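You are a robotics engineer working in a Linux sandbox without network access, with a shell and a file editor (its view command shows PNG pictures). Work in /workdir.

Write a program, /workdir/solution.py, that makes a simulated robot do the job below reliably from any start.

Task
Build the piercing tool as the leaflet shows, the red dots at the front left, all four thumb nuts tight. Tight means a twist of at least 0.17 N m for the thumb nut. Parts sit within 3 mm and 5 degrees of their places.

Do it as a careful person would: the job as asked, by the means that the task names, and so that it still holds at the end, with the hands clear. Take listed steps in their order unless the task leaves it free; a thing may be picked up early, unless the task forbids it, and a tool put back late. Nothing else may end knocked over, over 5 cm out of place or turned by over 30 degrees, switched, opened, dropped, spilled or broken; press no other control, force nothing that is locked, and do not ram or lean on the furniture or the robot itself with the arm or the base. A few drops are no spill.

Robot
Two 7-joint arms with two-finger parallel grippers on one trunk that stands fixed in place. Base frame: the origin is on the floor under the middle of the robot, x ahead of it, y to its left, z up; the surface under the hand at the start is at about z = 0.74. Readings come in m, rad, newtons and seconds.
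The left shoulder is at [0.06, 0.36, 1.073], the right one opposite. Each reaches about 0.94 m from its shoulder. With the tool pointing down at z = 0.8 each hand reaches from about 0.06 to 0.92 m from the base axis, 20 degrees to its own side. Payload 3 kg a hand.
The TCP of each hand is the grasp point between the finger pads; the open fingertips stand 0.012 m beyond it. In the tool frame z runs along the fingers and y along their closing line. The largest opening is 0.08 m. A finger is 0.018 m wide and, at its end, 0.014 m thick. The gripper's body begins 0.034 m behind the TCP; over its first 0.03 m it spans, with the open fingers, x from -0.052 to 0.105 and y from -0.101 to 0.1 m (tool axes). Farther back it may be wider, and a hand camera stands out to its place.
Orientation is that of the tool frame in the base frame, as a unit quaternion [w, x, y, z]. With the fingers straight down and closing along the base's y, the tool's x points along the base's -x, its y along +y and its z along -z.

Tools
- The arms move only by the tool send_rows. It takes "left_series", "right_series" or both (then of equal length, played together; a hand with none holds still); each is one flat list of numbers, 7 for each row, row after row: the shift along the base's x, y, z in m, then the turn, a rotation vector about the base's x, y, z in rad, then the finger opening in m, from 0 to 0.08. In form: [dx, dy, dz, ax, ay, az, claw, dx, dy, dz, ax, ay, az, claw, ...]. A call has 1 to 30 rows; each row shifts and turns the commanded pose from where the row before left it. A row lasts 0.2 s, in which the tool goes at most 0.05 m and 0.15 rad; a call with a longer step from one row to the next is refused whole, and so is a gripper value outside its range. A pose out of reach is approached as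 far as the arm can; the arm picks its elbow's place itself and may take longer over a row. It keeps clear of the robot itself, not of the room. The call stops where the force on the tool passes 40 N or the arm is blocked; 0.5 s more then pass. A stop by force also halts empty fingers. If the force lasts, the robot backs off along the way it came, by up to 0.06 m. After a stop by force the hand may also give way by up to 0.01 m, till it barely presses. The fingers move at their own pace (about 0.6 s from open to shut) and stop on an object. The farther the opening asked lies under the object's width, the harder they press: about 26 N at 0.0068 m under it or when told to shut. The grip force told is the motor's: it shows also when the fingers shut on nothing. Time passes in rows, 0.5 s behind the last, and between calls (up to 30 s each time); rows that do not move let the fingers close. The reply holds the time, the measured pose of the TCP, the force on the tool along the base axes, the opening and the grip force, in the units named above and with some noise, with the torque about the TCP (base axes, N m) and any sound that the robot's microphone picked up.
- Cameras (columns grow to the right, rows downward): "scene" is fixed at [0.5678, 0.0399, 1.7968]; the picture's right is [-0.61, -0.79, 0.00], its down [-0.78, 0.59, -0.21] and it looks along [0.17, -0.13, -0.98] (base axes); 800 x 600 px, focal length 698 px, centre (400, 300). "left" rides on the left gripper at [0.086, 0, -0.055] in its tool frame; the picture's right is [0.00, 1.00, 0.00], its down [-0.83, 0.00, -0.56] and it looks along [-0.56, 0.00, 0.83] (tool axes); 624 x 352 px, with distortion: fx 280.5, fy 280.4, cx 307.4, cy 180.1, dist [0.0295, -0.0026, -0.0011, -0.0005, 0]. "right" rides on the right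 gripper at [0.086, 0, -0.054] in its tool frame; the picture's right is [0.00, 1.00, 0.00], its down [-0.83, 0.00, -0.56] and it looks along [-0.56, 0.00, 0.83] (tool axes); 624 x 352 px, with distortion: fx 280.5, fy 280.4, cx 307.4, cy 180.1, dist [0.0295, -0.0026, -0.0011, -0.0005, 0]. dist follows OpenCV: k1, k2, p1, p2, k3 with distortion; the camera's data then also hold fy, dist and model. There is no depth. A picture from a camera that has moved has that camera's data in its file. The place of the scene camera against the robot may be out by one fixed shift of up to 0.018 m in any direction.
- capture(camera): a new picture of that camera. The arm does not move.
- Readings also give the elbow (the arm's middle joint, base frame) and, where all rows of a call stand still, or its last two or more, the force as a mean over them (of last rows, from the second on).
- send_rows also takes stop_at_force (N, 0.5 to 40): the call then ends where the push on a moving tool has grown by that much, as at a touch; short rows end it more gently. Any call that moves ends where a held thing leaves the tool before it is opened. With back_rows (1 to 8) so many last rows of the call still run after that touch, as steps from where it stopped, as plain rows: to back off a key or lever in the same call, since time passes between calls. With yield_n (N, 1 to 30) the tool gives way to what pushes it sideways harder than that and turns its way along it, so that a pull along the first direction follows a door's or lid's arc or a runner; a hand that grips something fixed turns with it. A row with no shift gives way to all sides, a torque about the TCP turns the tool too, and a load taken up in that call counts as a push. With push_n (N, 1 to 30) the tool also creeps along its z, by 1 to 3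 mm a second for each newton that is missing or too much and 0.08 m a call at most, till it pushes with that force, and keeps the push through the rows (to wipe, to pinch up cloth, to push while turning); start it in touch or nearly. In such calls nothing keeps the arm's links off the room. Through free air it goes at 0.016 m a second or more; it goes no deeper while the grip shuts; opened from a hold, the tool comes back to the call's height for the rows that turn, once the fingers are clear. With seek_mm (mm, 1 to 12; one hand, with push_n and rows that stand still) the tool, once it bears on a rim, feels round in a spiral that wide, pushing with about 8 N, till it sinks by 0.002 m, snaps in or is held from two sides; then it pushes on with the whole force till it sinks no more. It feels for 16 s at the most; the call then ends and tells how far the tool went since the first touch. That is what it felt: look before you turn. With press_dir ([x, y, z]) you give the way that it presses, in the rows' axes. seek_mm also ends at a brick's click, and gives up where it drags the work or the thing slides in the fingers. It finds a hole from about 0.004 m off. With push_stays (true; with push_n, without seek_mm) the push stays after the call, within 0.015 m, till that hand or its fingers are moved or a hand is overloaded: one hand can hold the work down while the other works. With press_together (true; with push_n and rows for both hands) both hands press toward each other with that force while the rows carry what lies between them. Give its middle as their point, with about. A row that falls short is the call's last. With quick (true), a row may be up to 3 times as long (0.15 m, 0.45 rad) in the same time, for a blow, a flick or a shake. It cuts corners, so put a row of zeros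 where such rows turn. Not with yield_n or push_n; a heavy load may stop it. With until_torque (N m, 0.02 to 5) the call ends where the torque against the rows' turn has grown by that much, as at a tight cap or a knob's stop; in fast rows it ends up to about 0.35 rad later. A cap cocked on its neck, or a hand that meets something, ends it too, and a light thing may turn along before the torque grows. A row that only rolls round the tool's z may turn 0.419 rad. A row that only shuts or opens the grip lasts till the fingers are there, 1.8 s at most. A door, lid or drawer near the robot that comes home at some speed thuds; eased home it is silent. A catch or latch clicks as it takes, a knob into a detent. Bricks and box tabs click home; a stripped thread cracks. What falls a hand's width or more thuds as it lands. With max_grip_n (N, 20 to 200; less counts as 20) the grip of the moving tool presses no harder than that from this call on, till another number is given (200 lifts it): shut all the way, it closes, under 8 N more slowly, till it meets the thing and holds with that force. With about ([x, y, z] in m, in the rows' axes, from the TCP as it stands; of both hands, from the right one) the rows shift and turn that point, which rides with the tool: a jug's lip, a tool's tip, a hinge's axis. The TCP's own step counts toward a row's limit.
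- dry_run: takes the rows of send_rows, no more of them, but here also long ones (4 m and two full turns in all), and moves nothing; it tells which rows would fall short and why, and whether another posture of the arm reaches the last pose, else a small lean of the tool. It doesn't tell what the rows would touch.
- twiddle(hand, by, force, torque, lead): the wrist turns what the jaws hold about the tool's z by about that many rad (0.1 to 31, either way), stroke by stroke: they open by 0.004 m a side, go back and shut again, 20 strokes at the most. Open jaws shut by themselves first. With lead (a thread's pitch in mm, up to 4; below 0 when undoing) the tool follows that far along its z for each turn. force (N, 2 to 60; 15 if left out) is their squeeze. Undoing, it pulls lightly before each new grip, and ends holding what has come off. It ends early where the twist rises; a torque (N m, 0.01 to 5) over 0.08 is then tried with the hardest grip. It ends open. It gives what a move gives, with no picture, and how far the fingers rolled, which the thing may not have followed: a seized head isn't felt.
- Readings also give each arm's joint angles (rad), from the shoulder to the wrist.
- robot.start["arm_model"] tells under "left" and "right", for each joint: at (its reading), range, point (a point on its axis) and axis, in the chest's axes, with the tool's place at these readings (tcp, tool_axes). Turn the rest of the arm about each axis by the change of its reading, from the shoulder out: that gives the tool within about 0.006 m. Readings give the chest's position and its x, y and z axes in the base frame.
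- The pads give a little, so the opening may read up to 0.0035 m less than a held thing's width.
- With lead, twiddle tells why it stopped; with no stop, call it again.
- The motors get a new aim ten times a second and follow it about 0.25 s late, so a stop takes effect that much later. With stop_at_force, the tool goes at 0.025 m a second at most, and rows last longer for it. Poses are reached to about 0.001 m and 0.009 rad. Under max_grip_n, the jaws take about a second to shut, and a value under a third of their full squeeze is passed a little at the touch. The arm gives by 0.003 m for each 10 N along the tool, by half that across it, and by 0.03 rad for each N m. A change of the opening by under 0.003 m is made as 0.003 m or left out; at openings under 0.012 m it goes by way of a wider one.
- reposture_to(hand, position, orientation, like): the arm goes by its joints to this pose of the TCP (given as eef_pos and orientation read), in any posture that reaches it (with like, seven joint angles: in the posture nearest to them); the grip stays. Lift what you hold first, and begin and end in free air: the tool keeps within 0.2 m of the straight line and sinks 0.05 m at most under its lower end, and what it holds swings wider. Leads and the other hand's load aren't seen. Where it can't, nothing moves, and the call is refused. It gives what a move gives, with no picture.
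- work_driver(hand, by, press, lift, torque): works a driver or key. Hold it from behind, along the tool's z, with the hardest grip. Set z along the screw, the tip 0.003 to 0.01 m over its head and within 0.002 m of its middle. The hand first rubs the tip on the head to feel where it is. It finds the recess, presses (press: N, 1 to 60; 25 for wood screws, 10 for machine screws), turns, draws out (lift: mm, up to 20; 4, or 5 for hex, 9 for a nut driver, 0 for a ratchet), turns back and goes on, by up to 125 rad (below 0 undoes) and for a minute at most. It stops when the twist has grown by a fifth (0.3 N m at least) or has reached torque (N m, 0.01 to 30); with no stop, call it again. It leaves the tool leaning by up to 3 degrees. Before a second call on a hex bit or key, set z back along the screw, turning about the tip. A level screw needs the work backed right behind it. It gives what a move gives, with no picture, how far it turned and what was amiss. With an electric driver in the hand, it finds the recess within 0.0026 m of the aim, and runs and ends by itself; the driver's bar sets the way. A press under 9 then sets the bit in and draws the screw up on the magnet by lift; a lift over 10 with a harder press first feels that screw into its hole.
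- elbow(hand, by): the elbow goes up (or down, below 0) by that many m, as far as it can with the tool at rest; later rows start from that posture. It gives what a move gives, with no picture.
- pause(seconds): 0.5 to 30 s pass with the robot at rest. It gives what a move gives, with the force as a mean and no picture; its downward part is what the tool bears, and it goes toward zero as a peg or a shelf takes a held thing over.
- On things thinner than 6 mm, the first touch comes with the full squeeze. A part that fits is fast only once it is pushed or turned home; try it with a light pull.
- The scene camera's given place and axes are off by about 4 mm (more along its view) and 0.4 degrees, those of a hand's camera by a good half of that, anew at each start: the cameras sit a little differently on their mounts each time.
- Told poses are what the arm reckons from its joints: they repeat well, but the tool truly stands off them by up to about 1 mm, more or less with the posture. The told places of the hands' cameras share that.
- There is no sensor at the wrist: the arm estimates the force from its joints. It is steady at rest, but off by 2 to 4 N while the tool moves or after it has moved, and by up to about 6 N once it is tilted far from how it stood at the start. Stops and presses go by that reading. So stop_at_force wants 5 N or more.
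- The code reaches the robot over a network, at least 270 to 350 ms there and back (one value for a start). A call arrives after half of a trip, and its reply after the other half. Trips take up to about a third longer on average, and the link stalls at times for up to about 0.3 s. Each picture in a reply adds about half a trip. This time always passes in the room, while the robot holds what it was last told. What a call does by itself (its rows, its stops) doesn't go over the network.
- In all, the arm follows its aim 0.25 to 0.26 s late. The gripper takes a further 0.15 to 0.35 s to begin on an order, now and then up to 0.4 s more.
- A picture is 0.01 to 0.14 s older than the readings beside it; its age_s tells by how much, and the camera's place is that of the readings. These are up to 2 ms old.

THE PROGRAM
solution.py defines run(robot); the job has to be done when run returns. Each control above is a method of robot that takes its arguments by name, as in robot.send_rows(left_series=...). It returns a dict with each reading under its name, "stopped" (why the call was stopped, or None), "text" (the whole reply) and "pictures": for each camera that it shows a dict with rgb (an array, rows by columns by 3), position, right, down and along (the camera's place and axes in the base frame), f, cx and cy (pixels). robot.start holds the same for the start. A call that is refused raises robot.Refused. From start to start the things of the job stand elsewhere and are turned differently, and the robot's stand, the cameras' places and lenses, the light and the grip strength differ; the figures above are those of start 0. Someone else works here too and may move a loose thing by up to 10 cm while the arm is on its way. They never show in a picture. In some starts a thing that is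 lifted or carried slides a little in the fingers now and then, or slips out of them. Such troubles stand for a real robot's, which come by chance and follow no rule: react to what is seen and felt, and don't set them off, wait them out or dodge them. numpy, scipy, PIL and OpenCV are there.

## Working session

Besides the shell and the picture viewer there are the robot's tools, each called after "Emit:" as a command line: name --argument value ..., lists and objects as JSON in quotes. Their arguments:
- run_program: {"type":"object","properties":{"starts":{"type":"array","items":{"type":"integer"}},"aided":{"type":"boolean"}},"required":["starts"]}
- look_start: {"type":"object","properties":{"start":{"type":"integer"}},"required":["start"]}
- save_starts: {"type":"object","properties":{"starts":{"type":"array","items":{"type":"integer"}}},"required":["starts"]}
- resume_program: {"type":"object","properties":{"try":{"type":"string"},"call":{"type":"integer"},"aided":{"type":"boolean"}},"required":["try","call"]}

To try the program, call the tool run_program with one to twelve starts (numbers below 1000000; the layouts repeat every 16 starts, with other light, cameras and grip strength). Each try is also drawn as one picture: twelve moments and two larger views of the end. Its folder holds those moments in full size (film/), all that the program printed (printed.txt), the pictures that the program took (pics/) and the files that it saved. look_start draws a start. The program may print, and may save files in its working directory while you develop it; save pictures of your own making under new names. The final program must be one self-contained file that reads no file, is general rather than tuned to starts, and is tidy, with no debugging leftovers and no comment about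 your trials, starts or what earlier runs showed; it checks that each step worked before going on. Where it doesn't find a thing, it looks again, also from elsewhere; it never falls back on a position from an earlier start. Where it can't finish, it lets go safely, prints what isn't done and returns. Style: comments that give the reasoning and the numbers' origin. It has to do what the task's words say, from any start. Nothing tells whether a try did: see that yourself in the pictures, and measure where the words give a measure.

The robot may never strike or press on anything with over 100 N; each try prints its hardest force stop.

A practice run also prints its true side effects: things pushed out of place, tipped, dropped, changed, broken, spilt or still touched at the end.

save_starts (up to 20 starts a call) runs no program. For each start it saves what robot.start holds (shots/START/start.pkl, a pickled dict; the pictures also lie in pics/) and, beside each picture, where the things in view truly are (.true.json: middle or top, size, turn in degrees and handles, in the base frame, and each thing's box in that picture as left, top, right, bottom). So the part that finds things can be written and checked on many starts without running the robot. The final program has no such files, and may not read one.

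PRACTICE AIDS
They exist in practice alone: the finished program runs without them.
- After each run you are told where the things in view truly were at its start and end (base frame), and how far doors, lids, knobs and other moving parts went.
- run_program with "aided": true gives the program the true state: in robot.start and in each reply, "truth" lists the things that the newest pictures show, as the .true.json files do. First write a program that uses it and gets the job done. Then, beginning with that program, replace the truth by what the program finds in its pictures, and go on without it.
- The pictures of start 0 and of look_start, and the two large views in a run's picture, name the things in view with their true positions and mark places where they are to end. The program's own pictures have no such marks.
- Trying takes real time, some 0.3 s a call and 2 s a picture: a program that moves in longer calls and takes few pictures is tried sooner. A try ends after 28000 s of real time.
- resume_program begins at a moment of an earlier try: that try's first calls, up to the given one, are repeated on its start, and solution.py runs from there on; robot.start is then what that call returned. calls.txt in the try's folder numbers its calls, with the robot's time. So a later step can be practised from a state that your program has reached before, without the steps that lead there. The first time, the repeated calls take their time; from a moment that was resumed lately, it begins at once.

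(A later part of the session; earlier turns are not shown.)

```bash
cd /workdir && cat src/60_handling.py src/65_righting.py
```

```text
# ---------------------------------------------------------------- handling

def grip_axes_over(point, yaw, tilt):
    """The tool pose whose lowest fingertip corner is level with a point, the TCP above it."""
    drop = 12 * np.cos(tilt) + 9 * abs(np.sin(tilt))
    return frame(point + UP * drop, tool_axes(yaw, tilt))


# How far above a part's underside the fingertips end. What lies lower has to stay free to go
# into its hole; on a spring, the palm has to stay above the pillars (112 mm).
TIP_HEIGHT = {DIE_PLATE: 2.5, STRIPPER: 2, HOLDER: 2.5, BACKING: 6, SPACER: 2.5, NUT: 3,
              SPRING: 46, **dict.fromkeys(BUTTONS, 9), **dict.fromkeys(PUNCHES, 45.5)}
SLACK = 10.0  # how much wider than a part the fingers open beside it
# Spreads for a fit along the level, closing and upright axes of a grip. The pads centre and square
# a part, and the table set its height. It can slide down, and a plate can also swivel.
IN_HAND = np.array([1, 0.15, 0.3, 0.005, 0.02, 0.005])
SUNK = np.array([1e-3, 1e-3, 5, 1e-5, 1e-5, 1e-5])
SWIVELLED = np.array([4, 0.15, 4, 0.005, 0.15, 0.005])


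class Handler(Bench):
    """Taking parts up and putting them down."""

    ROOM = 22.0  # kept free round a part for a finger, with a margin

    def __init__(self, robot):
        super().__init__(robot)
        self.reserved = []  # where things are to go, so that nothing is put down there
        self.barred = []  # where the present load could not be put down

    def arms_for(self, part):
        """The arms, first the one on the side where the part's kind is laid out."""
        on_left = part.shape.round and part.shape is not NUT
        return [self.left, self.right] if on_left else [self.right, self.left]

    def free_spots(self, part, arm, keep_off=()):
        """Places within easy reach and with room for the fingers all round, nearest first."""
        to_parts = floor_plan([other for other in self.parts if other is not part])
        to_area = floor_plan([*self.reserved, *self.barred, *keep_off])
        spots = area_grid(10, TABLE).reshape(-1, 3)
        # An upright hand reaches 800 mm from its shoulder; the table begins at x = 540.
        spots = spots[(norm((spots - arm.shoulder)[:, :2]) < 765)
                      & (spots[:, 1] > AREA_LOW[1] + 90) & (spots[:, 1] < AREA_HIGH[1] - 90)]
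        body = rod(part.shape.height + 10, 0, 0) if part.tumbled else part.shape.solids[0]
        rim, options = outline(body, 0, 8)[0], []
        for spin in [0] if part.shape.round else np.arange(-90, 91, 30) * DEG:
            yaw = heading(part.pose[:3, 0]) + spin
            points = spots[:, None] + carry(flat(0, 0, 0, yaw), rim)
            room = np.minimum(to_parts(points), to_area(points) - 4).min(1)
            cost = norm(spots - part.middle) + 60 * abs(spin) + 8 * (36 - room).clip(0)
            good = (room > self.ROOM + 2) & (points[..., 0].min(1) > 575)
            options += [(c, spot, yaw) for c, spot in zip(cost[good], spots[good])]
        chosen = []
        for _, spot, yaw in sorted(options, key=first):
            if all(norm(spot - other) > 25 for other, other_yaw in chosen if other_yaw == yaw):
                chosen.append((spot, yaw))
                yield flat(*spot, yaw)

    def room_down_to(self, arm, tool, part, span, least):
        """The narrowest gap on a hand's way down to a part, or 0 if that is not over the least."""
        gaps = []
        for height in range(0, 120, 15):  # the finished tool is 134 mm high
            gaps.append(self.clearance(arm, shifted(tool, UP * height), span + SLACK, [part]))
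            if gaps[-1] <= least:
                return 0
        return min(gaps)

    def best_hold(self, arm, part, pose, tilt, offset, yaws):
        """The best of the yaws for holding a part that is at a pose, as (merit, tool pose)."""
        shape = part.shape
        point = carry(pose, (offset, 0, TIP_HEIGHT[shape]))
        best = -np.inf, None
        for yaw in yaws:
            tool = grip_axes_over(point, yaw, tilt)
            spare = min(arm.spare_reach(tool), arm.spare_reach(shifted(tool, 60 * UP)))
            ease = min(spare, 30) / 15 - arm.posture(tool)[2] / 3
            if spare > 7 and ease + 8 > best[0]:
                gap = self.room_down_to(arm, tool, part, shape.width, max(0.7, best[0] - ease))
                if gap:
                    best = ease + min(gap, 8), tool
        return best

    def plan(self, arm, part, start, goal, upright_yaw=None):
        """(merit, tool pose for taking, tool pose for placing) for moving a part, or None.

        Tilting the hand, or gripping a plate off its middle, adds reach. With upright_yaw the
        hand has to end upright and at that yaw.
        """
        shape, plans = part.shape, []
        tilts = [0, 12, 20, 28, 35] if shape.round else [0, 8, 14, 20]
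        holds = [(0, 0)] if shape.round else list(itertools.product((0, 6, 12), (0, np.pi)))
        for tilt in np.array(tilts if upright_yaw is None else [0]) * DEG:
            for offset, end in holds:
                cost = 8 * tilt + 0.15 * offset
                if plans and max(plan[0] for plan in plans) > 20 - cost:
                    continue
                ends = []
                for pose in (start, goal):
                    yaws = ALL_ROUND if shape.round else [heading(pose[:3, 0]) + end]
                    if pose is goal and upright_yaw is not None:
                        yaws = [upright_yaw]
                    ends.append(self.best_hold(arm, part, pose, tilt, offset * np.cos(end), yaws))
                    if ends[-1][1] is None:
                        break
                else:
                    plans.append((ends[0][0] + ends[1][0] - cost, ends[0][1], ends[1][1]))
        return max(plans, key=first, default=None)

    def over(self, arm, tool, least):
        """The lowest pose over another down to which the fingers are free to open and shut."""
        for height in range(130, least, -5):
            if self.clearance(arm, shifted(tool, UP * (height - 5)), (20, 80)) < 5:
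                return shifted(tool, UP * height)
        return shifted(tool, UP * least)

    def close_views(self, arm, point, tool, height, spins=(90, -90, 180)):
        """Views of a point: first from over a tool pose, then from as many sides as can be."""
        yaw = arm.posture(tool)[1]
        sides = [grip_axes_over(point, yaw + spin * DEG, 0) for spin in spins]
        for pose in (self.over(arm, pose, height) for pose in [tool, *sides]):
            if arm.spare_reach(pose) > 3:
                self.travel(arm, pose, opening=80)
                yield arm.look()

    def inspect(self, arm, part, tool, height, roughly):
        """Correct a part's place from over a pose, or from other sides if it is hidden there."""
        views = []
        for view in self.close_views(arm, part.middle, tool, height):
            views.append(view)
            if self.relocate(part, views, roughly):
                return
        raise Setback(f"the {part.name} does not show where it should be")

    def grasp(self, arm, part, tool):
        """Look at a part from close by, and shut the fingers on it."""
        before, span = part.pose, part.span(tool)
        self.inspect(arm, part, tool, 50 if part.tumbled else 30, roughly=part.tumbled)
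        if part.shape.round and np.sin(part.tilt) < 0.1:
            tool = shifted(tool, part.pose[:3, 3] - before[:3, 3])
        else:
            tool = part.pose @ inverse(before) @ tool
        if norm(turn_vector(arm.aim[:3, :3].T @ tool[:3, :3])) > 0.3:
            self.travel(arm, self.over(arm, tool, 30))
        arm.set_fingers(span + SLACK)
        if arm.move(shifted(tool, UP * 25), tool, step=4, stop_at_force=10):
            raise Setback(f"the fingers met something on the way to the {part.name}")
        arm.settle(tool, within=0.7)
        arm.set_fingers(0)
        if not arm.holds(span):
            raise Setback(f"the fingers shut to {arm.width:.0f} mm on the {part.name}")

    def take(self, arm, part, tool):
        self.grasp(arm, part, tool)
        grip = inverse(arm.pose) @ part.pose
        held = carry(grip, UP * (part.shape.height / 2 if part.tumbled else TIP_HEIGHT[part.shape]))
        arm.load, arm.origin = part, part.pose
        arm.grip = shifted(grip, (0, -held[1], 0))  # the pads have centred it
        if arm.rise(15, step=5) or not arm.loaded:
            raise Setback(f"the {part.name} did not come up")

    def measure_grip(self, arm, view):
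        """See how the load sits in the fingers; returns how far it has slid down."""
        part, far = arm.load, (12, 8, 5, 3, 2, 1.5)
        part.pose, closing = arm.pose @ arm.grip, arm.pose[:3, 1]
        was_up, expected = part.pose[:3, :3] @ arm.origin[2, :3], part.pose
        axes = np.column_stack([np.cross(closing, was_up), closing, was_up])
        if part.shape.round:
            # One view cannot tell a small part's sinking from a shift, so it takes a clear case.
            others = [other for other in self.parts if other is not part]
            sunk, deep = (Part(part.shape, shifted(part.pose, UP * by)) for by in (0, -5))
            for trial in (sunk, deep):
                fit([trial], [view], others, SUNK, reaches=far if trial is sunk else far[2:])
            seen = [np.dot(support(trial, [view], others), (1, 0.5)) for trial in (sunk, deep)]
            if seen[1] > seen[0] + 0.25:
                sunk = deep
            if sunk.middle[2] < part.middle[2] - 1.5:
                part.pose = sunk.pose
            fit([part], [view], self.parts, IN_HAND, axes, reaches=(4, 3, 2, 1.5))
        else:
            fit([part], [view], self.parts, SWIVELLED, axes, reaches=far)
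        if support(part, [view], self.parts)[0] > 0.15:
            arm.grip = inverse(arm.pose) @ part.pose
        if not arm.loaded:
            raise Setback(f"the {part.name} has slipped out")
        return (expected - arm.pose @ arm.grip)[2, 3]

    @staticmethod
    def tool_for(arm, place, tool):
        """The tool pose, near the given one, that brings the load onto a place."""
        spin = heading((inverse(place) @ tool @ arm.grip)[:3, 0]) if arm.load.shape.round else 0
        return place @ flat(0, 0, 0, spin) @ inverse(arm.grip)

    def homes(self, part):
        """A punch's hole in the stand, which is a safer place for it than on its tip."""
        was = {other.shape: other.pose for other in self.first_places}
        return [stand.pose @ inverse(was[STAND]) @ was[part.shape] for stand in self.loose(STAND)
                if was and part.shape in PUNCHES and not self.barred]

    def put_down(self, arm, place, tool):
        part, there = arm.load, Part(arm.load.shape, place)
        base = there.bed[2, 3]
        depth = 0 if base < TABLE + 1 else TABLE + STAND.height - base
        self.barred.append(there)  # unless it proves to be free
        self.travel(arm, shifted(self.tool_for(arm, place, tool), UP * (depth + 12)))
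        self.measure_grip(arm, arm.look())
        tool = self.tool_for(arm, place, tool)
        arm.move(shifted(tool, UP * (depth + 5)), shifted(tool, UP * -1.5), step=2, stop_at_force=6)
        # If it stops short in a second place as well, it just hangs lower than it seemed to.
        if arm.pose[2, 3] - tool[2, 3] > 6 and len(self.barred) == 1:
            raise Setback(f"something is in the way where the {part.name} was to be put down")
        self.barred.clear()
        part.pose = arm.pose @ arm.grip
        part.settle(part.tilt, base)
        self.release(arm)
        above = tool if depth else grip_axes_over(part.middle, arm.posture(arm.aim)[1], 0)
        self.inspect(arm, part, above, 40, roughly=True)

    @staticmethod
    def release(arm):
        arm.set_fingers(arm.width + SLACK)
        arm.load = None
        arm.rise(25)

    def fits(self, arm, part, tool, span):
        """Whether an arm gets to a pose, with room to open the fingers that hold a part."""
        return (min(arm.spare_reach(tool), arm.spare_reach(shifted(tool, 60 * UP))) > 7
                and self.room_down_to(arm, tool, part, span, 1.5) > 0)

    def let_go(self, arm):
        """Empty a hand without dropping anything, and lift it clear."""
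        arm.aim, part = arm.pose, arm.load
        if part:
            part.pose = arm.pose @ arm.grip
        if part and arm.loaded:
            arm.rise(max(15, 900 - arm.aim[2, 3]), step=4, stop_at_force=20)
            # It goes down the same way up as it was taken, which is known to clear the table.
            rest = inverse(Part(part.shape, arm.origin).bed) @ arm.origin
            homes = self.homes(part) if rest[2, 2] > 0.9 else []
            for spot in itertools.chain(homes, self.free_spots(part, arm)):
                for spin in ALL_ROUND[::3] if part.shape.round else [0]:
                    place = spot @ flat(0, 0, 0, spin) @ rest
                    if self.fits(arm, part, tool := place @ inverse(arm.grip), arm.width):
                        return self.put_down(arm, place, tool)
            raise Setback(f"there is no room to put the {part.name} down")
        if part:
            arm.load = None
            self.note_lost(part)
            self.barred.clear()
        arm.set_fingers(arm.width + SLACK)
        arm.rise(max(0, 900 - arm.aim[2, 3]))


# ---------------------------------------------------------------- setting fallen parts up

class Way(NamedTuple):
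    """A way to take a fallen part and put it down. The poses refer to the part's bed."""
    taking: np.ndarray  # of the tool
    placing: np.ndarray  # of the tool
    place: np.ndarray  # of the part
    span: float  # between the pads


def headroom(tool):
    """How far the hand is above z = 0, where its roughly known body counts 2 mm less."""
    fingertips = carry(tool, [(-9, 0, 12), (9, 0, 12)])
    return min(fingertips[:, 2].min(), carry(tool, HAND_CORNERS)[:, 2].min() - 2)


def ways_up(shape, tilt):
    """Ways, best first, to turn a lying part up by swinging the hand about its closing line.

    Close to the table the hand has only some 80 degrees of swing. So a squat part may be let go
    askew, by up to 0.4 of the angle at which it would tip over. An upturned one takes two swings.
    """
    lying, goal = shape.resting(tilt, 0), 0
    tipping = np.arctan2(2 * shape.solids[-1, 3], shape.height)
    if tilt > 135 * DEG:
        goal, tipping = 90 * DEG, 25 * DEG  # for a nut on its rim, which is 10 mm wide
    places = [(share, shape.resting(goal + share * tipping, 0))
              for share in ([0] if shape in PUNCHES else [0, 0.2, 0.4])]
    axis = carry(lying, np.outer(np.arange(2 * shape.solids[0, 2] - shape.top, shape.top), UP))
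    ways = []
    for yaw, lean in itertools.product((0, np.pi), np.arange(12, 55, 4) * DEG):
        options = []
        for x, z in itertools.product(range(-8, 34, 2), (1.5, 3, 6, 10)):
            taking = grip_axes_over(np.array([x, 0, z]), yaw, lean * np.cos(yaw))
            # So many mm of the body's axis lie between the pads.
            pinched = (abs(carry(inverse(taking), axis) - 3 * UP) < 9).all(1).sum()
            for share, place in places if pinched > 4 else ():
                placing = place @ inverse(lying) @ taking
                if (room := min(headroom(taking), headroom(placing))) > 1.2:
                    steepest = max(lean, np.arccos(-placing[2, 2]))
                    merit = min(pinched, 10) / 2 + min(room, 4) - 4 * share - 6 * steepest
                    options.append((merit, Way(taking, placing, place, shape.width)))
        ways += sorted(options, key=first, reverse=True)[:1]
    return [way for _, way in sorted(ways, key=first, reverse=True)]


def ways_aside(shape, tilt):
    """Ways to move a lying part as it lies: gripped across, or by its ends beside an obstacle."""
    lying, ways = shape.resting(tilt, 0), []
    body = carry(lying, shape.solids[0, :3])
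    holds = [(yaw, (body[0], 0)) for yaw in (0, 180)]
    if abs(np.cos(tilt)) < 0.2:
        holds += [(yaw, (0, y)) for y in (0, -5, 5) for yaw in (90, -90)]
    for lean, (yaw, point) in itertools.product((0, 15, 28, -15), holds):
        tool = grip_axes_over(np.append(point, max(2, body[2] - 7)), yaw * DEG, lean * DEG)
        ways.append(Way(tool, tool, lying, Part(shape, lying).span(tool)))
    return ways


class Righter(Handler):
    """A round part that slips out of the fingers mostly falls over."""

    def takings(self, part, bed, ways):
        """(arm, way, bed) for each of the ways that is open while a part lies on a bed.

        The bed may be turned round, since either end of a spacer or spring will do for its top.
        """
        two_ended = part.shape in (SPACER, SPRING)
        spins = ALL_ROUND[::3] if part.upturned else (0, np.pi) if two_ended else (0,)
        for arm, way, spin in itertools.product(self.arms_for(part), ways, spins):
            if self.fits(arm, part, bed @ flat(0, 0, 0, spin) @ way.taking, way.span):
                yield arm, way, bed @ flat(0, 0, 0, spin)

    def new_beds(self, part, arm, keep_off):
        """Free beds, first those across the arm: the wrist bends most freely to the side."""
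        for spot in itertools.islice(self.free_spots(part, arm, keep_off), 40):
            bearing = heading(spot[:3, 3] - arm.shoulder)
            for angle in (105, -105, 80, -80, 130, -130, 55, -55, 155, -155):
                yield flat(*spot[:3, 3], bearing + angle * DEG)

    def move_fallen(self, part, ways, beds_for):
        """Take a fallen part in one of the ways to one of an arm's beds; False if no hand can."""
        for arm, way, old in self.takings(part, part.bed, ways):
            if not arm.can_work_at(old @ way.taking):
                continue
            beds = (bed for bed in beds_for(arm)
                    if self.fits(arm, part, bed @ way.placing, way.span))
            for new in itertools.islice(beds, 6):
                if arm.can_work_at(old @ way.taking, new @ way.placing):
                    part.pose = old @ part.shape.resting(part.tilt, 0)
                    self.take(arm, part, old @ way.taking)
                    self.put_down(arm, new @ way.place, new @ way.placing)
                    self.park(arm)
                    arm.relax()
                    return True
        return False

    def set_up(self, part, keep_off):
        """Turn a fallen part up, or else lay it where there is room for that."""
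        def in_stand(_):
            return [home @ flat(0, 0, 0, spin)
                    for home in self.homes(part) for spin in ALL_ROUND[::2]]

        def on_table(arm):
            return self.new_beds(part, arm, keep_off)

        def with_room(arm):
            return (bed for bed in on_table(arm) if any(self.takings(part, bed, last_swing[:3])))

        up = ways_up(part.shape, part.tilt)
        last_swing = ways_up(part.shape, 90 * DEG) if part.upturned else up
        plans = [(up, on_table), (ways_aside(part.shape, part.tilt), with_room)]
        if self.homes(part) or part.upturned:
            plans.insert(0, (up, with_room if part.upturned else in_stand))
        return any(self.move_fallen(part, *plan) for plan in plans)

    def check_ends(self, button):
        """See which way up a button stands; False if it cannot be seen from enough sides."""
        arm = min(self.arms_for(button), key=lambda arm: arm.distance(button))
        tool = grip_axes_over(button.middle, -np.pi, 0)
        views = list(self.close_views(arm, button.middle, tool, 20, range(45, 360, 45)))
        if len(views) < 3:
            return False
        if not self.relocate(button, views, roughly=True):
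            raise Setback(f"the {button.name} does not show where it should be")
        upturned = chamfer_is_up(button, views, [p for p in self.parts if p is not button])
        button.settle(np.pi * upturned, button.bed[2, 3])
        if not upturned:
            self.strays.remove(button)
        return True
```

```bash
cd /workdir && cat src/70_arranging.py; cat dev/t_go.py; cat dev/t_common.py; cat dev/t_stress.py; cat dev/ed.py
```

```text
# ---------------------------------------------------------------- bringing things within reach

def pillar_feet(pose):
    return carry(pose, [(x, 0, 0) for x in PILLARS])


def ghosts(shape, poses):
    return [Part(shape, pose) for pose in poses]


def slide(pose, by):
    """The poses that a thing passes when it is pulled straight along the table."""
    return [shifted(pose, by * share) for share in np.linspace(0, 1, int(norm(by) / 10) + 2)]


def trail(pose, pillar, by):
    """The poses that the bolster passes when one pillar is pulled. Friction makes it swing
    about a point 165 mm from that pillar (as measured), and that point trails behind."""
    x = PILLARS[pillar]
    foot, pivot = carry(pose, [(x, 0, 0), (x - 165 * np.sign(x), 0, 0)])
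    poses = []
    for at in np.linspace(foot, foot + by, 10):
        outward = unit(at - pivot)
        pivot = at - 165 * outward
        poses.append(flat(*at - abs(x) * outward, heading(x * outward)))
    return poses


def walk(pose, site):
    """The poses that the bolster passes when its pillars are pulled to a site by turns."""
    poses = [pose]
    for pillar in (0, 1, 0):
        poses += trail(poses[-1], pillar, (pillar_feet(site) - pillar_feet(poses[-1]))[pillar])
    return poses


def touching(point, yaw, tilt, x=9, y=0):
    """The tool pose that sets a spot of the shut fingertips, by default their edge, on a point."""
    return frame(point, tool_axes(yaw, tilt)) @ frame((x, y, -12))


class Arranger(Righter):
    """The bolster starts beyond the left hand's reach, and the die plate and the punches beyond
    the reach of an upright hand. They are drawn nearer, after their way has been cleared."""

    def __init__(self, robot):
        super().__init__(robot)
        self.site = None
        self.stand_drawn = False

    def movable(self):
        return [part for part in self.parts
                if part is not self.bolster and part.shape not in (STAND, *PUNCHES)]

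    def in_the_way(self, area, parts):
        distance = floor_plan(area)
        return [part for part in parts if distance(part.skin[::3]).min() < self.ROOM]

    def set_aside(self, part, keep_off, suits=None):
        """Move a part to a free spot that suits; False if no hand can."""
        if part.tumbled:
            return self.set_up(part, keep_off)
        spots = itertools.islice(self.free_spots(part, self.arms_for(part)[0], keep_off), 100)
        for spot in itertools.islice(filter(suits, spots) if suits else spots, 12):
            for arm in self.arms_for(part):
                if plan := self.plan(arm, part, part.pose, spot):
                    self.take(arm, part, plan[1])
                    self.put_down(arm, spot, plan[2])
                    return True
        return False

    def make_room(self, part, keep_off):
        """Move a part's nearest neighbour well away; a tall one hinders from farther off."""
        to_part = floor_plan([part])
        for other in sorted(self.movable(), key=lambda other: to_part(other.skin).min()):
            near = self.ROOM + 1.5 * other.shape.height
            if other is not part and to_part(other.skin).min() < near and self.set_aside(
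                    other, keep_off, lambda spot: to_part(Part(other.shape, spot).skin).min() > near + 3):
                return True
        return False

    def free(self, part, keep_off=(), suits=None):
        """Get a part to a free spot, or else do something that helps towards that."""
        if self.set_aside(part, keep_off, suits):
            return
        if not part.shape.round and self.right.distance(part) > 785:
            return self.bring_plate(part)
        cornered = self.in_the_way([self.bolster, *self.loose(STAND)], [part])
        if not ((not cornered and self.make_room(part, keep_off))
                or self.rake(part) or self.make_room(part, keep_off)):
            raise Setback(f"no hand can get at the {part.name}")

    def clear(self, area, parts):
        for _ in self.parts:
            blocking = self.in_the_way(area, parts)
            if not blocking:
                return
            self.free(max(blocking, key=lambda part: part.shape.height), area)
        raise Setback("the way cannot be cleared")

    def stand_pull(self):
        """How far to draw the stand: till its punches are 850 mm from the shoulder, which takes
        a tilt of 20 degrees, but well short of the 5 cm that it may end out of place."""
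        farthest = max(map(self.left.distance, self.loose(*PUNCHES)), default=0)
        if self.stand_drawn or farthest < 864:
            return np.zeros(3)
        way = (self.left.shoulder - self.needed(STAND)[0].middle) * (1, 1, 0)
        return unit(way) * min(farthest - 850, 38)

    def stand_way(self):
        return ghosts(STAND, slide(self.needed(STAND)[0].pose, self.stand_pull()))

    def handy(self, site, spare):
        """Whether both hands, held upright, get over both studs with so many mm to spare."""
        return all(arm.spare_reach(frame(stud, tool_axes(0))) > spare
                   for stud in carry(site, [(x, 0, 50) for x in STUDS])
                   for arm in (self.left, self.right))

    def choose_site(self):
        """A place for the bolster where both hands get over both studs, with little in the way."""
        pose, to_stand, options = self.bolster.pose, floor_plan(self.stand_way()), []
        for x, y in itertools.product(range(660, 741, 10), range(-40, 41, 10)):
            site = flat(x, y, TABLE, -np.pi / 2)
            if self.handy(site, 18):
                blocking = self.in_the_way(ghosts(BOLSTER, walk(pose, site)), self.movable())
                crowding = max(0, 45 - to_stand(Part(BOLSTER, site).skin).min())
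                cost = sum(1 if part.shape.round else 3 for part in blocking) + crowding / 10
                options.append((cost + norm(site[:3, 3] - pose[:3, 3]) / 200, site))
        return min(options, key=first)[1]

    def pillar_hold(self, point, by):
        """An arm and a pose for gripping a pillar so that a pad, not friction, pushes it."""
        options = []
        for arm, tilt, side, askew in itertools.product(
                (self.right, self.left), (0, 10, 20, 28, 35), (-90, 90), range(-45, 46, 15)):
            tool = grip_axes_over(point, heading(by) + (side + askew) * DEG, tilt * DEG)
            spare = min(arm.spare_reach(shifted(tool, step)) for step in (0, by, 50 * UP))
            if spare > 7:
                # A nearly stretched arm is stiff, so its force comes with a jolt, and one that
                # pushes outward also bears down on the pillar.
                outward = max(0, unit(by) @ along(heading(point - arm.shoulder)))
                cost = tilt / 20 + (askew / 20) ** 2 + max(0, 50 - spare) / 20 + 4 * outward ** 2
                options.append((cost + (norm(arm.aim[:3, 3] - point) > 300) / 2, arm, tool))
        for _, arm, tool in sorted(options, key=first):
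            if all(self.clearance(arm, shifted(tool, share * by), 36, ignore) > 3
                   for share, ignore in [(0, []), (0.5, [self.bolster]), (1, [self.bolster])]):
                return arm, tool
        raise Setback("no hand can grip the bolster's pillar")

    def pull_pillar(self, pillar, by):
        bolster = self.bolster
        foot = pillar_feet(bolster.pose)[pillar]
        # With the fingertips 72 mm up the palm clears the pillar, and the bolster does not tip.
        arm, tool = self.pillar_hold(foot + 72 * UP, by)
        self.travel(arm, shifted(tool, 45 * UP), opening=80)
        self.check(arm, bolster)
        tool = shifted(tool, pillar_feet(bolster.pose)[pillar] - foot)
        if arm.move(tool, step=5, opening=36, stop_at_force=10):
            raise Setback("the fingers met something on the way to the pillar")
        arm.set_fingers(0)
        # The arm gives 0.55 mm for each newton; it takes 20 N to draw the bolster lengthwise
        # and 13 N to swing one end round.
        lengthwise = abs(unit(by) @ bolster.pose[:3, 0])
        give = 0.55 * (13 + 7 * lengthwise)
        arm.move(shifted(tool, by + give * unit(by)), step=3)
        moved = (arm.pose[:3, 3] - tool[:3, 3]) * (1, 1, 0)
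        arm.move(shifted(tool, moved), step=5)  # slacken, so that the hand does not spring on
        arm.set_fingers(36)
        arm.rise(45, step=10)
        arm.set_fingers(80)
        bolster.pose = trail(bolster.pose, pillar, moved)[-1]
        self.check(arm, bolster, roughly=True)

    def bring_bolster(self):
        if self.site is None:
            self.site = self.choose_site()
            self.reserved = [Part(BOLSTER, self.site), *self.stand_way()]
        self.clear(ghosts(BOLSTER, walk(self.bolster.pose, self.site)), self.movable())
        for _ in range(10):
            misses = pillar_feet(self.site) - pillar_feet(self.bolster.pose)
            if norm(misses).max() < (21 if self.handy(self.bolster.pose, 14) else 8):
                return
            pillar = 0 if norm(misses[0]) > min(12, norm(misses[1])) else 1
            self.pull_pillar(pillar, misses[pillar] / np.ceil(norm(misses[pillar]) / 70))
        raise Setback("the bolster does not get to its site")

    def bring_stand(self):
        """Draw the stand by its middle punch, which does not turn it."""
        arm, stand, by = self.left, self.needed(STAND)[0], self.stand_pull()
        if not by.any():
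            return
        self.clear(self.stand_way(), self.movable())
        punch = min(self.loose(*PUNCHES), key=lambda part: norm(part.middle - stand.middle))
        # At the very end of the reach, only the pads' front corners take the punch.
        holds = (self.best_hold(arm, punch, shifted(punch.pose, short * (unit(by) - UP)),
                                tilt * DEG, 0, ALL_ROUND)[1]
                 for tilt, short in ((20, 0), (28, 0), (35, 0), (42, 0), (42, 4), (42, 8)))
        tool = next((tool for tool in holds if tool is not None), None)
        if tool is None:
            raise Setback("the punch stand is out of reach")
        self.grasp(arm, punch, tool)
        self.stand_drawn = True
        arm.move(shifted(arm.aim, by), step=3)
        arm.set_fingers(punch.shape.width + SLACK)
        arm.rise(30)
        arm.set_fingers(80)
        before, stand.pose = stand.pose, shifted(stand.pose, by)
        self.check(arm, stand, roughly=True)
        for punch in self.loose(*PUNCHES):
            punch.pose = stand.pose @ inverse(before) @ punch.pose

    def bring_plate(self, plate):
        """Draw a plate that is too far off to be gripped, by pressing the fingertips on it."""
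        arm, options = self.right, []
        out = (plate.middle - arm.shoulder) * (1, 1, 0)
        others = [part for part in self.parts if part is not plate]
        for bearing in np.arange(-6, 7) * DEG:
            by = 772 * along(heading(out) + bearing) - out
            blocking = self.in_the_way(ghosts(plate.shape, slide(plate.pose, by)), others)
            fixed = sum(part not in self.movable() for part in blocking)
            options.append((100 * fixed + len(blocking) + norm(by) / 60, by))
        by = min(options, key=first)[1]
        self.clear(ghosts(plate.shape, slide(plate.pose, by)),
                   [part for part in self.movable() if arm.distance(part) < arm.distance(plate)])
        point = carry(plate.pose, UP * plate.shape.top)
        for tilt in (10, 20, 28, 35, 40):
            tool = touching(point, heading(out) + np.pi, tilt * DEG)
            if arm.spare_reach(shifted(tool, -3 * UP)) > 5:
                break
        self.drag(arm, plate, tool, by)

    def rake(self, part):
        """Draw a part out of a corner that is too tight for gripping it; False if no hand can."""
        others, skin = [other for other in self.parts if other is not part], part.skin
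        flanks = skin[skin[:, 2] > skin[:, 2].min() + 2]
        top = skin[skin[:, 2] > skin[:, 2].max() - 0.3]
        if not part.shape.round:
            top = carry(part.pose, [UP * part.shape.top])
        pulls = np.array([length * along(angle) for length in (30, 50) for angle in ALL_ROUND[::2]])
        # Towards free space, but not towards the table's edge or out of reach.
        ends = part.middle + pulls
        costs = (norm(pulls) / 4 - floor_plan(others)(ends).clip(max=part.shape.width / 2 + 25)
                 + (590 - ends[:, 0]).clip(0) + norm(ends - self.bolster.middle) / 20)
        ways = [way for way in np.linspace(0, pulls[costs.argsort()[:20]], 6, axis=1)
                if all(other.gap_to(flanks + step) > -1 for other in others for step in way[1:])]
        # Pressed near its rear rim, a standing part does not tip.
        rear = max(0, np.ptp(top[:, 0]) / 2 - 3) * (np.sin(part.tilt) < 0.1)
        for (tilt, x), share, way, y, arm, yaw in itertools.product(
                ((0, 0), (0, 6), (20, 9), (35, 9), (50, 9)), (1, 0.5) if rear else (0,), ways,
                (0, -9, 9), self.arms_for(part), ALL_ROUND[::3]):
            tool = touching(top.mean(0) - share * rear * unit(way[-1]), yaw, tilt * DEG, x, y)
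            if (all(self.fits(arm, part, shifted(tool, step), span=-SLACK) for step in way)
                    and arm.can_work_at(tool, shifted(tool, way[-1]))):
                self.drag(arm, part, tool, way[-1])
                return True
        return False

    def drag(self, arm, part, tool, by):
        """Press the shut fingertips on a part, which they touch at a pose, and draw it along."""
        before = part.middle
        self.inspect(arm, part, tool, 30, roughly=part.tumbled)
        tool = shifted(tool, part.middle - before)
        arm.set_fingers(0)
        self.travel(arm, shifted(tool, 6 * UP))
        arm.settle(shifted(tool, 5 * UP), within=1)
        arm.move(shifted(tool, -6 * UP), step=1, stop_at_force=6)
        # 2 mm beyond the touch make some 4 N, and rubber grips a part better than the table does.
        start = shifted(tool, UP * (arm.pose[2, 3] - tool[2, 3] - 2))
        arm.move(start)
        arm.move(shifted(start, by), step=3, stop_at_force=20)
        by = (arm.pose - start)[:3, 3] * (1, 1, 0)
        arm.rise(20)
        part.pose = shifted(part.pose, by)
        self.inspect(arm, part, shifted(tool, by), 35, roughly=True)


def run(robot):
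    job=Assembler(robot); k=dev_load(job,STATE); seat=SEATS[k]
    def truth(arm,part): arm.look(); return [(round(x['centre'][2]*1000-776),x['tilt']) for x in DEV['last']['truth'] if x['name']==part.name]
    for F in (6,10):
      for dx,dy in [(0,0),(0.8,0),(-0.8,0),(0,0.8),(0,-0.8),(1.6,0),(-1.6,0)]:
        arm,part,taking,tool=job.choose(seat); home=part.pose; job.take(arm,part,taking); tool=job.aim_load(arm,seat,tool)
        tool=shifted(tool,tool[:3,:3]@(dx,dy,0)); over=shifted(tool,UP*(seat.entry-seat.z+3)); arm.move(over,step=12); hs=[]
        for o in np.outer((0,1.3,-1.3,2.6,-2.6),tool[:3,0]):
            arm.rise(over[2,3]-arm.aim[2,3]); arm.settle(shifted(over,o),within=0.5)
            arm.move(shifted(tool,o+UP*7),step=1.5,stop_at_force=F); h=arm.pose[2,3]-tool[2,3]; hs.append(round(float(h),1))
            if h<10.5: break
        e=((arm.pose-over)[:3,3]@tool[:3,:3])[:2]+(dx,dy)
        t=truth(arm,part); arm.set_fingers(arm.width+6); t2=truth(arm,part); arm.set_fingers(0); arm.rise(20,step=3)
        print(F,(dx,dy),hs,e.round(1),t,t2)
        job.put_down(arm,home,taking)
DEV['max']=700
import pickle, time
np.set_printoptions(precision=2,suppress=True,linewidth=200)
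DEV=dict(n=0,job=None,t=time.time(),STATE=None)
SH={s.name:s for s in [BOLSTER,DIE_PLATE,STRIPPER,HOLDER,BACKING,*BUTTONS,*PUNCHES,SPACER,NUT,SPRING,STAND]}
def dev_built(job):
    n=len(job.bolster.shape.solids)-len(BOLSTER.solids); k=0
    while n>0: n-=len(SEATS[k].shape.solids); k+=1
    return k
def dev_shape(k): return built_up(k)
def dev_state(job):
    ix=job.parts.index
    return pickle.dumps(dict(parts=[(p.name,p.pose) for p in job.parts],missing=[(p.name,p.pose) for p in job.missing],built=dev_built(job),site=job.site,drawn=job.stand_drawn,
        strays=[i for i,p in enumerate(job.parts+job.missing) if p in job.strays],first=[(p.name,p.pose) for p in job.first_places],
        arms=[(a.mount.error,ix(a.load) if a.load else None,a.grip,a.opening,a.origin) for a in (job.left,job.right)]))
def dev_load(job,state):
    d=pickle.loads(state)
    job.parts,job.missing=([Part(SH[n],T) for n,T in d[k]] for k in ('parts','missing'))
    job.bolster=[p for p in job.parts+job.missing if p.shape is BOLSTER][0]; job.bolster.shape=dev_shape(d['built'])
    job.site,job.stand_drawn=d['site'],d['drawn']
    job.strays={(job.parts+job.missing)[i] for i in d.get('strays',[])}; job.first_places=[Part(SH[n],T) for n,T in d.get('first',[])]
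    if job.site is not None: job.reserved=[Part(BOLSTER,job.site)]
    for a,(m,l,g,o,*lv) in zip((job.left,job.right),d['arms']):
        a.origin=lv[0] if lv and np.shape(lv[0])==(4,4) else np.eye(4); a.start_joints=[0.152,0.031,0.108,2.224,-0.005,0.887,0.262] if a is job.left else [0.248,-0.145,0.094,2.197,0.016,1.091,0.333]; a.mount.error=m; a.load=None if l is None else job.parts[l]; a.grip=g; a.opening=o
    return d['built']
def dev_install():
    f=open('trace.txt','w')
    def log(*a): print(*a,file=f,flush=True)
    DEV['log']=log
    init=Assembler.__init__
    def init2(self,robot): init(self,robot); DEV['job']=self
    Assembler.__init__=init2
    call=Link.call
    def call2(self,control,**a):
        if DEV['n']>DEV.get('max',1700): raise SystemExit('call limit')
        r=call(self,control,**a); DEV['n']+=1; DEV['last']=r; R=self.readings
        side='left' if ('left_series' in a or a.get('hand')=='left' or a.get('camera')=='left') else 'right'
        opts={k:v for k,v in a.items() if not k.endswith('series') and k not in('camera','hand')}
        rows=np.reshape(a.get(side+'_series',np.zeros(7)),(-1,7))
        extra={k:v for k,v in r.items() if k not in ('text','pictures','taken','time_s','truth') and not k.startswith(('stop','left_','right_','chest','left joints','right joints'))}
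        log(DEV['n'],R['time_s'],control,side[0],len(rows),rows[:,:3].sum(0)*1000,round(rows[-1,6]*1000,1),opts or '','->',np.array(R[side+'_eef_pos'])*1000,'F',R[side+'_wrist_force'],'w',round(R[side+'_gripper_width']*1000,1),R[side+'_grip_force'],'J',np.round(R[side+'_joint angles'],1),(r.get('stopped') or '')[:110],extra or '')
        s=r.get('stopped') or ''
        if s and not any(k in s for k in('as much as was asked','it sank','torque asked','held thing left')): print('STOP',DEV['n'],s[:110])
        return r
    Link.call=call2
    look=Arm.look
    def look2(self):
        v=look(self); r=DEV['last']; v.n=DEV['n']
        pickle.dump(dict(n=DEV['n'],side=self.side,pic=r['pictures'][self.side],truth=r.get('truth'),tool=self.pose,width=self.width,state=dev_state(DEV['job'])),open('look_%04d.pkl'%DEV['n'],'wb'))
        return v
    Arm.look=look2
    def wrap(name):
        fn=getattr(Assembler,name)
        def w(self,*a,**k):
            log('#',name,[getattr(x,'name',None) or getattr(x,'side','') for x in a],'real',round(time.time()-DEV['t']))
            if name in('install','bring_bolster','bring_stand','tighten','press_home'): open('state_%04d.pkl'%DEV['n'],'wb').write(dev_state(self))
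            g=a[0].grip if name=='measure_grip' else None
            r=fn(self,*a,**k)
            if name=='measure_grip': log('#   grip change',a[0].grip[:3,3]-g[:3,3],turn_vector(a[0].grip[:3,:3]@g[:3,:3].T)/DEG)
            if name=='shows_on': log('#   seen',r)
            if name=='choose': log('#   chose',r[0].side,r[1].middle,'tilt',round(norm(r[0].posture(r[2])[0])/DEG))
            return r
        setattr(Assembler,name,w)
    for n in 'survey take put_down measure_grip sight_tool shows_on choose install press_home tighten let_go bring_bolster bring_stand bring_plate pull_pillar free set_up rake drag check_ends'.split(): wrap(n)
    sup=support
    def sup2(part,views,others=()):
        r=sup(part,views,others)
        if len(views)==1: log('#   support',part.name,np.round(r,2),part.pose[:3,3])
        return r
    globals()['support']=sup2
    sinit=Setback.__init__
    def s2(self,*a): sinit(self,*a); log('# SETBACK',*a)
    Setback.__init__=s2
dev_install()
ATTEMPTS=5; DEV['max']=1900
def stress():
    S=dict(t=None,n=0,rng=None,last=None)
    take=Assembler.take
    def take2(self,arm,part,tool):
        if S['rng'] is None: S['rng']=np.random.default_rng(int(abs(part.middle.sum())*1000)+SEED)
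        S['t']=None; take(self,arm,part,tool); r=S['rng']
        if S['n']<6 and S['last'] is not part and r.random()<(PR if part.shape.round else PP):
            S['t']=arm.link.readings['time_s']+r.uniform(0.3,4.3); S['last']=part
    Assembler.take=take2
    send=Arm.send
    def send2(self,rows,**o):
        if S['t'] and self.load and not o:
            k=max(0,int((S['t']-self.link.readings['time_s']-0.6)/0.2))
            if k<len(rows):
                S['t']=None; S['n']+=1; self.opening=self.width+8
                rows=[[*r[:6],r[6] if i<k else self.opening/1000] for i,r in enumerate(rows[:k+3])]
                send(self,rows); self.aim=self.pose; DEV['log']('# DROP',self.load.name); print('DROP',self.load.name,DEV['n'],end=' ')
                raise Setback('dev')
        elif o: S['t']=None
        return send(self,rows,**o)
    Arm.send=send2
    Assembler.tighten=lambda self,seat: None
    import builtins
    def pr(*a,**k):
        if not str(a[0]).startswith(('in place','setback: dev')) or 'upper right' in a[0]: builtins.print(*a,**k)
    globals()['print']=pr
SEED=0; PR=0.13; PP=0.35
stress()
def sub(fn,a,b):
    fn='/workdir/src/'+fn if not fn.startswith(('/','dev')) else fn
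    s=open(fn).read(); assert s.count(a)==1,(fn,a[:60],s.count(a)); open(fn,'w').write(s.replace(a,b))
def between(fn,a,b,new):
    """replace from marker a up to (not including) marker b; b None = end"""
    fn='/workdir/src/'+fn if not fn.startswith(('/','dev')) else fn
    s=open(fn).read(); assert s.count(a)==1,(fn,a,s.count(a)); i=s.index(a); j=len(s) if b is None else s.index(b,i+1)
    open(fn,'w').write(s[:i]+new+s[j:])
S,V,A,B,H,R,G,M='20_shapes.py 30_vision.py 40_arm.py 50_bench.py 60_handling.py 65_righting.py 70_arranging.py 80_assembling.py'.split()
```

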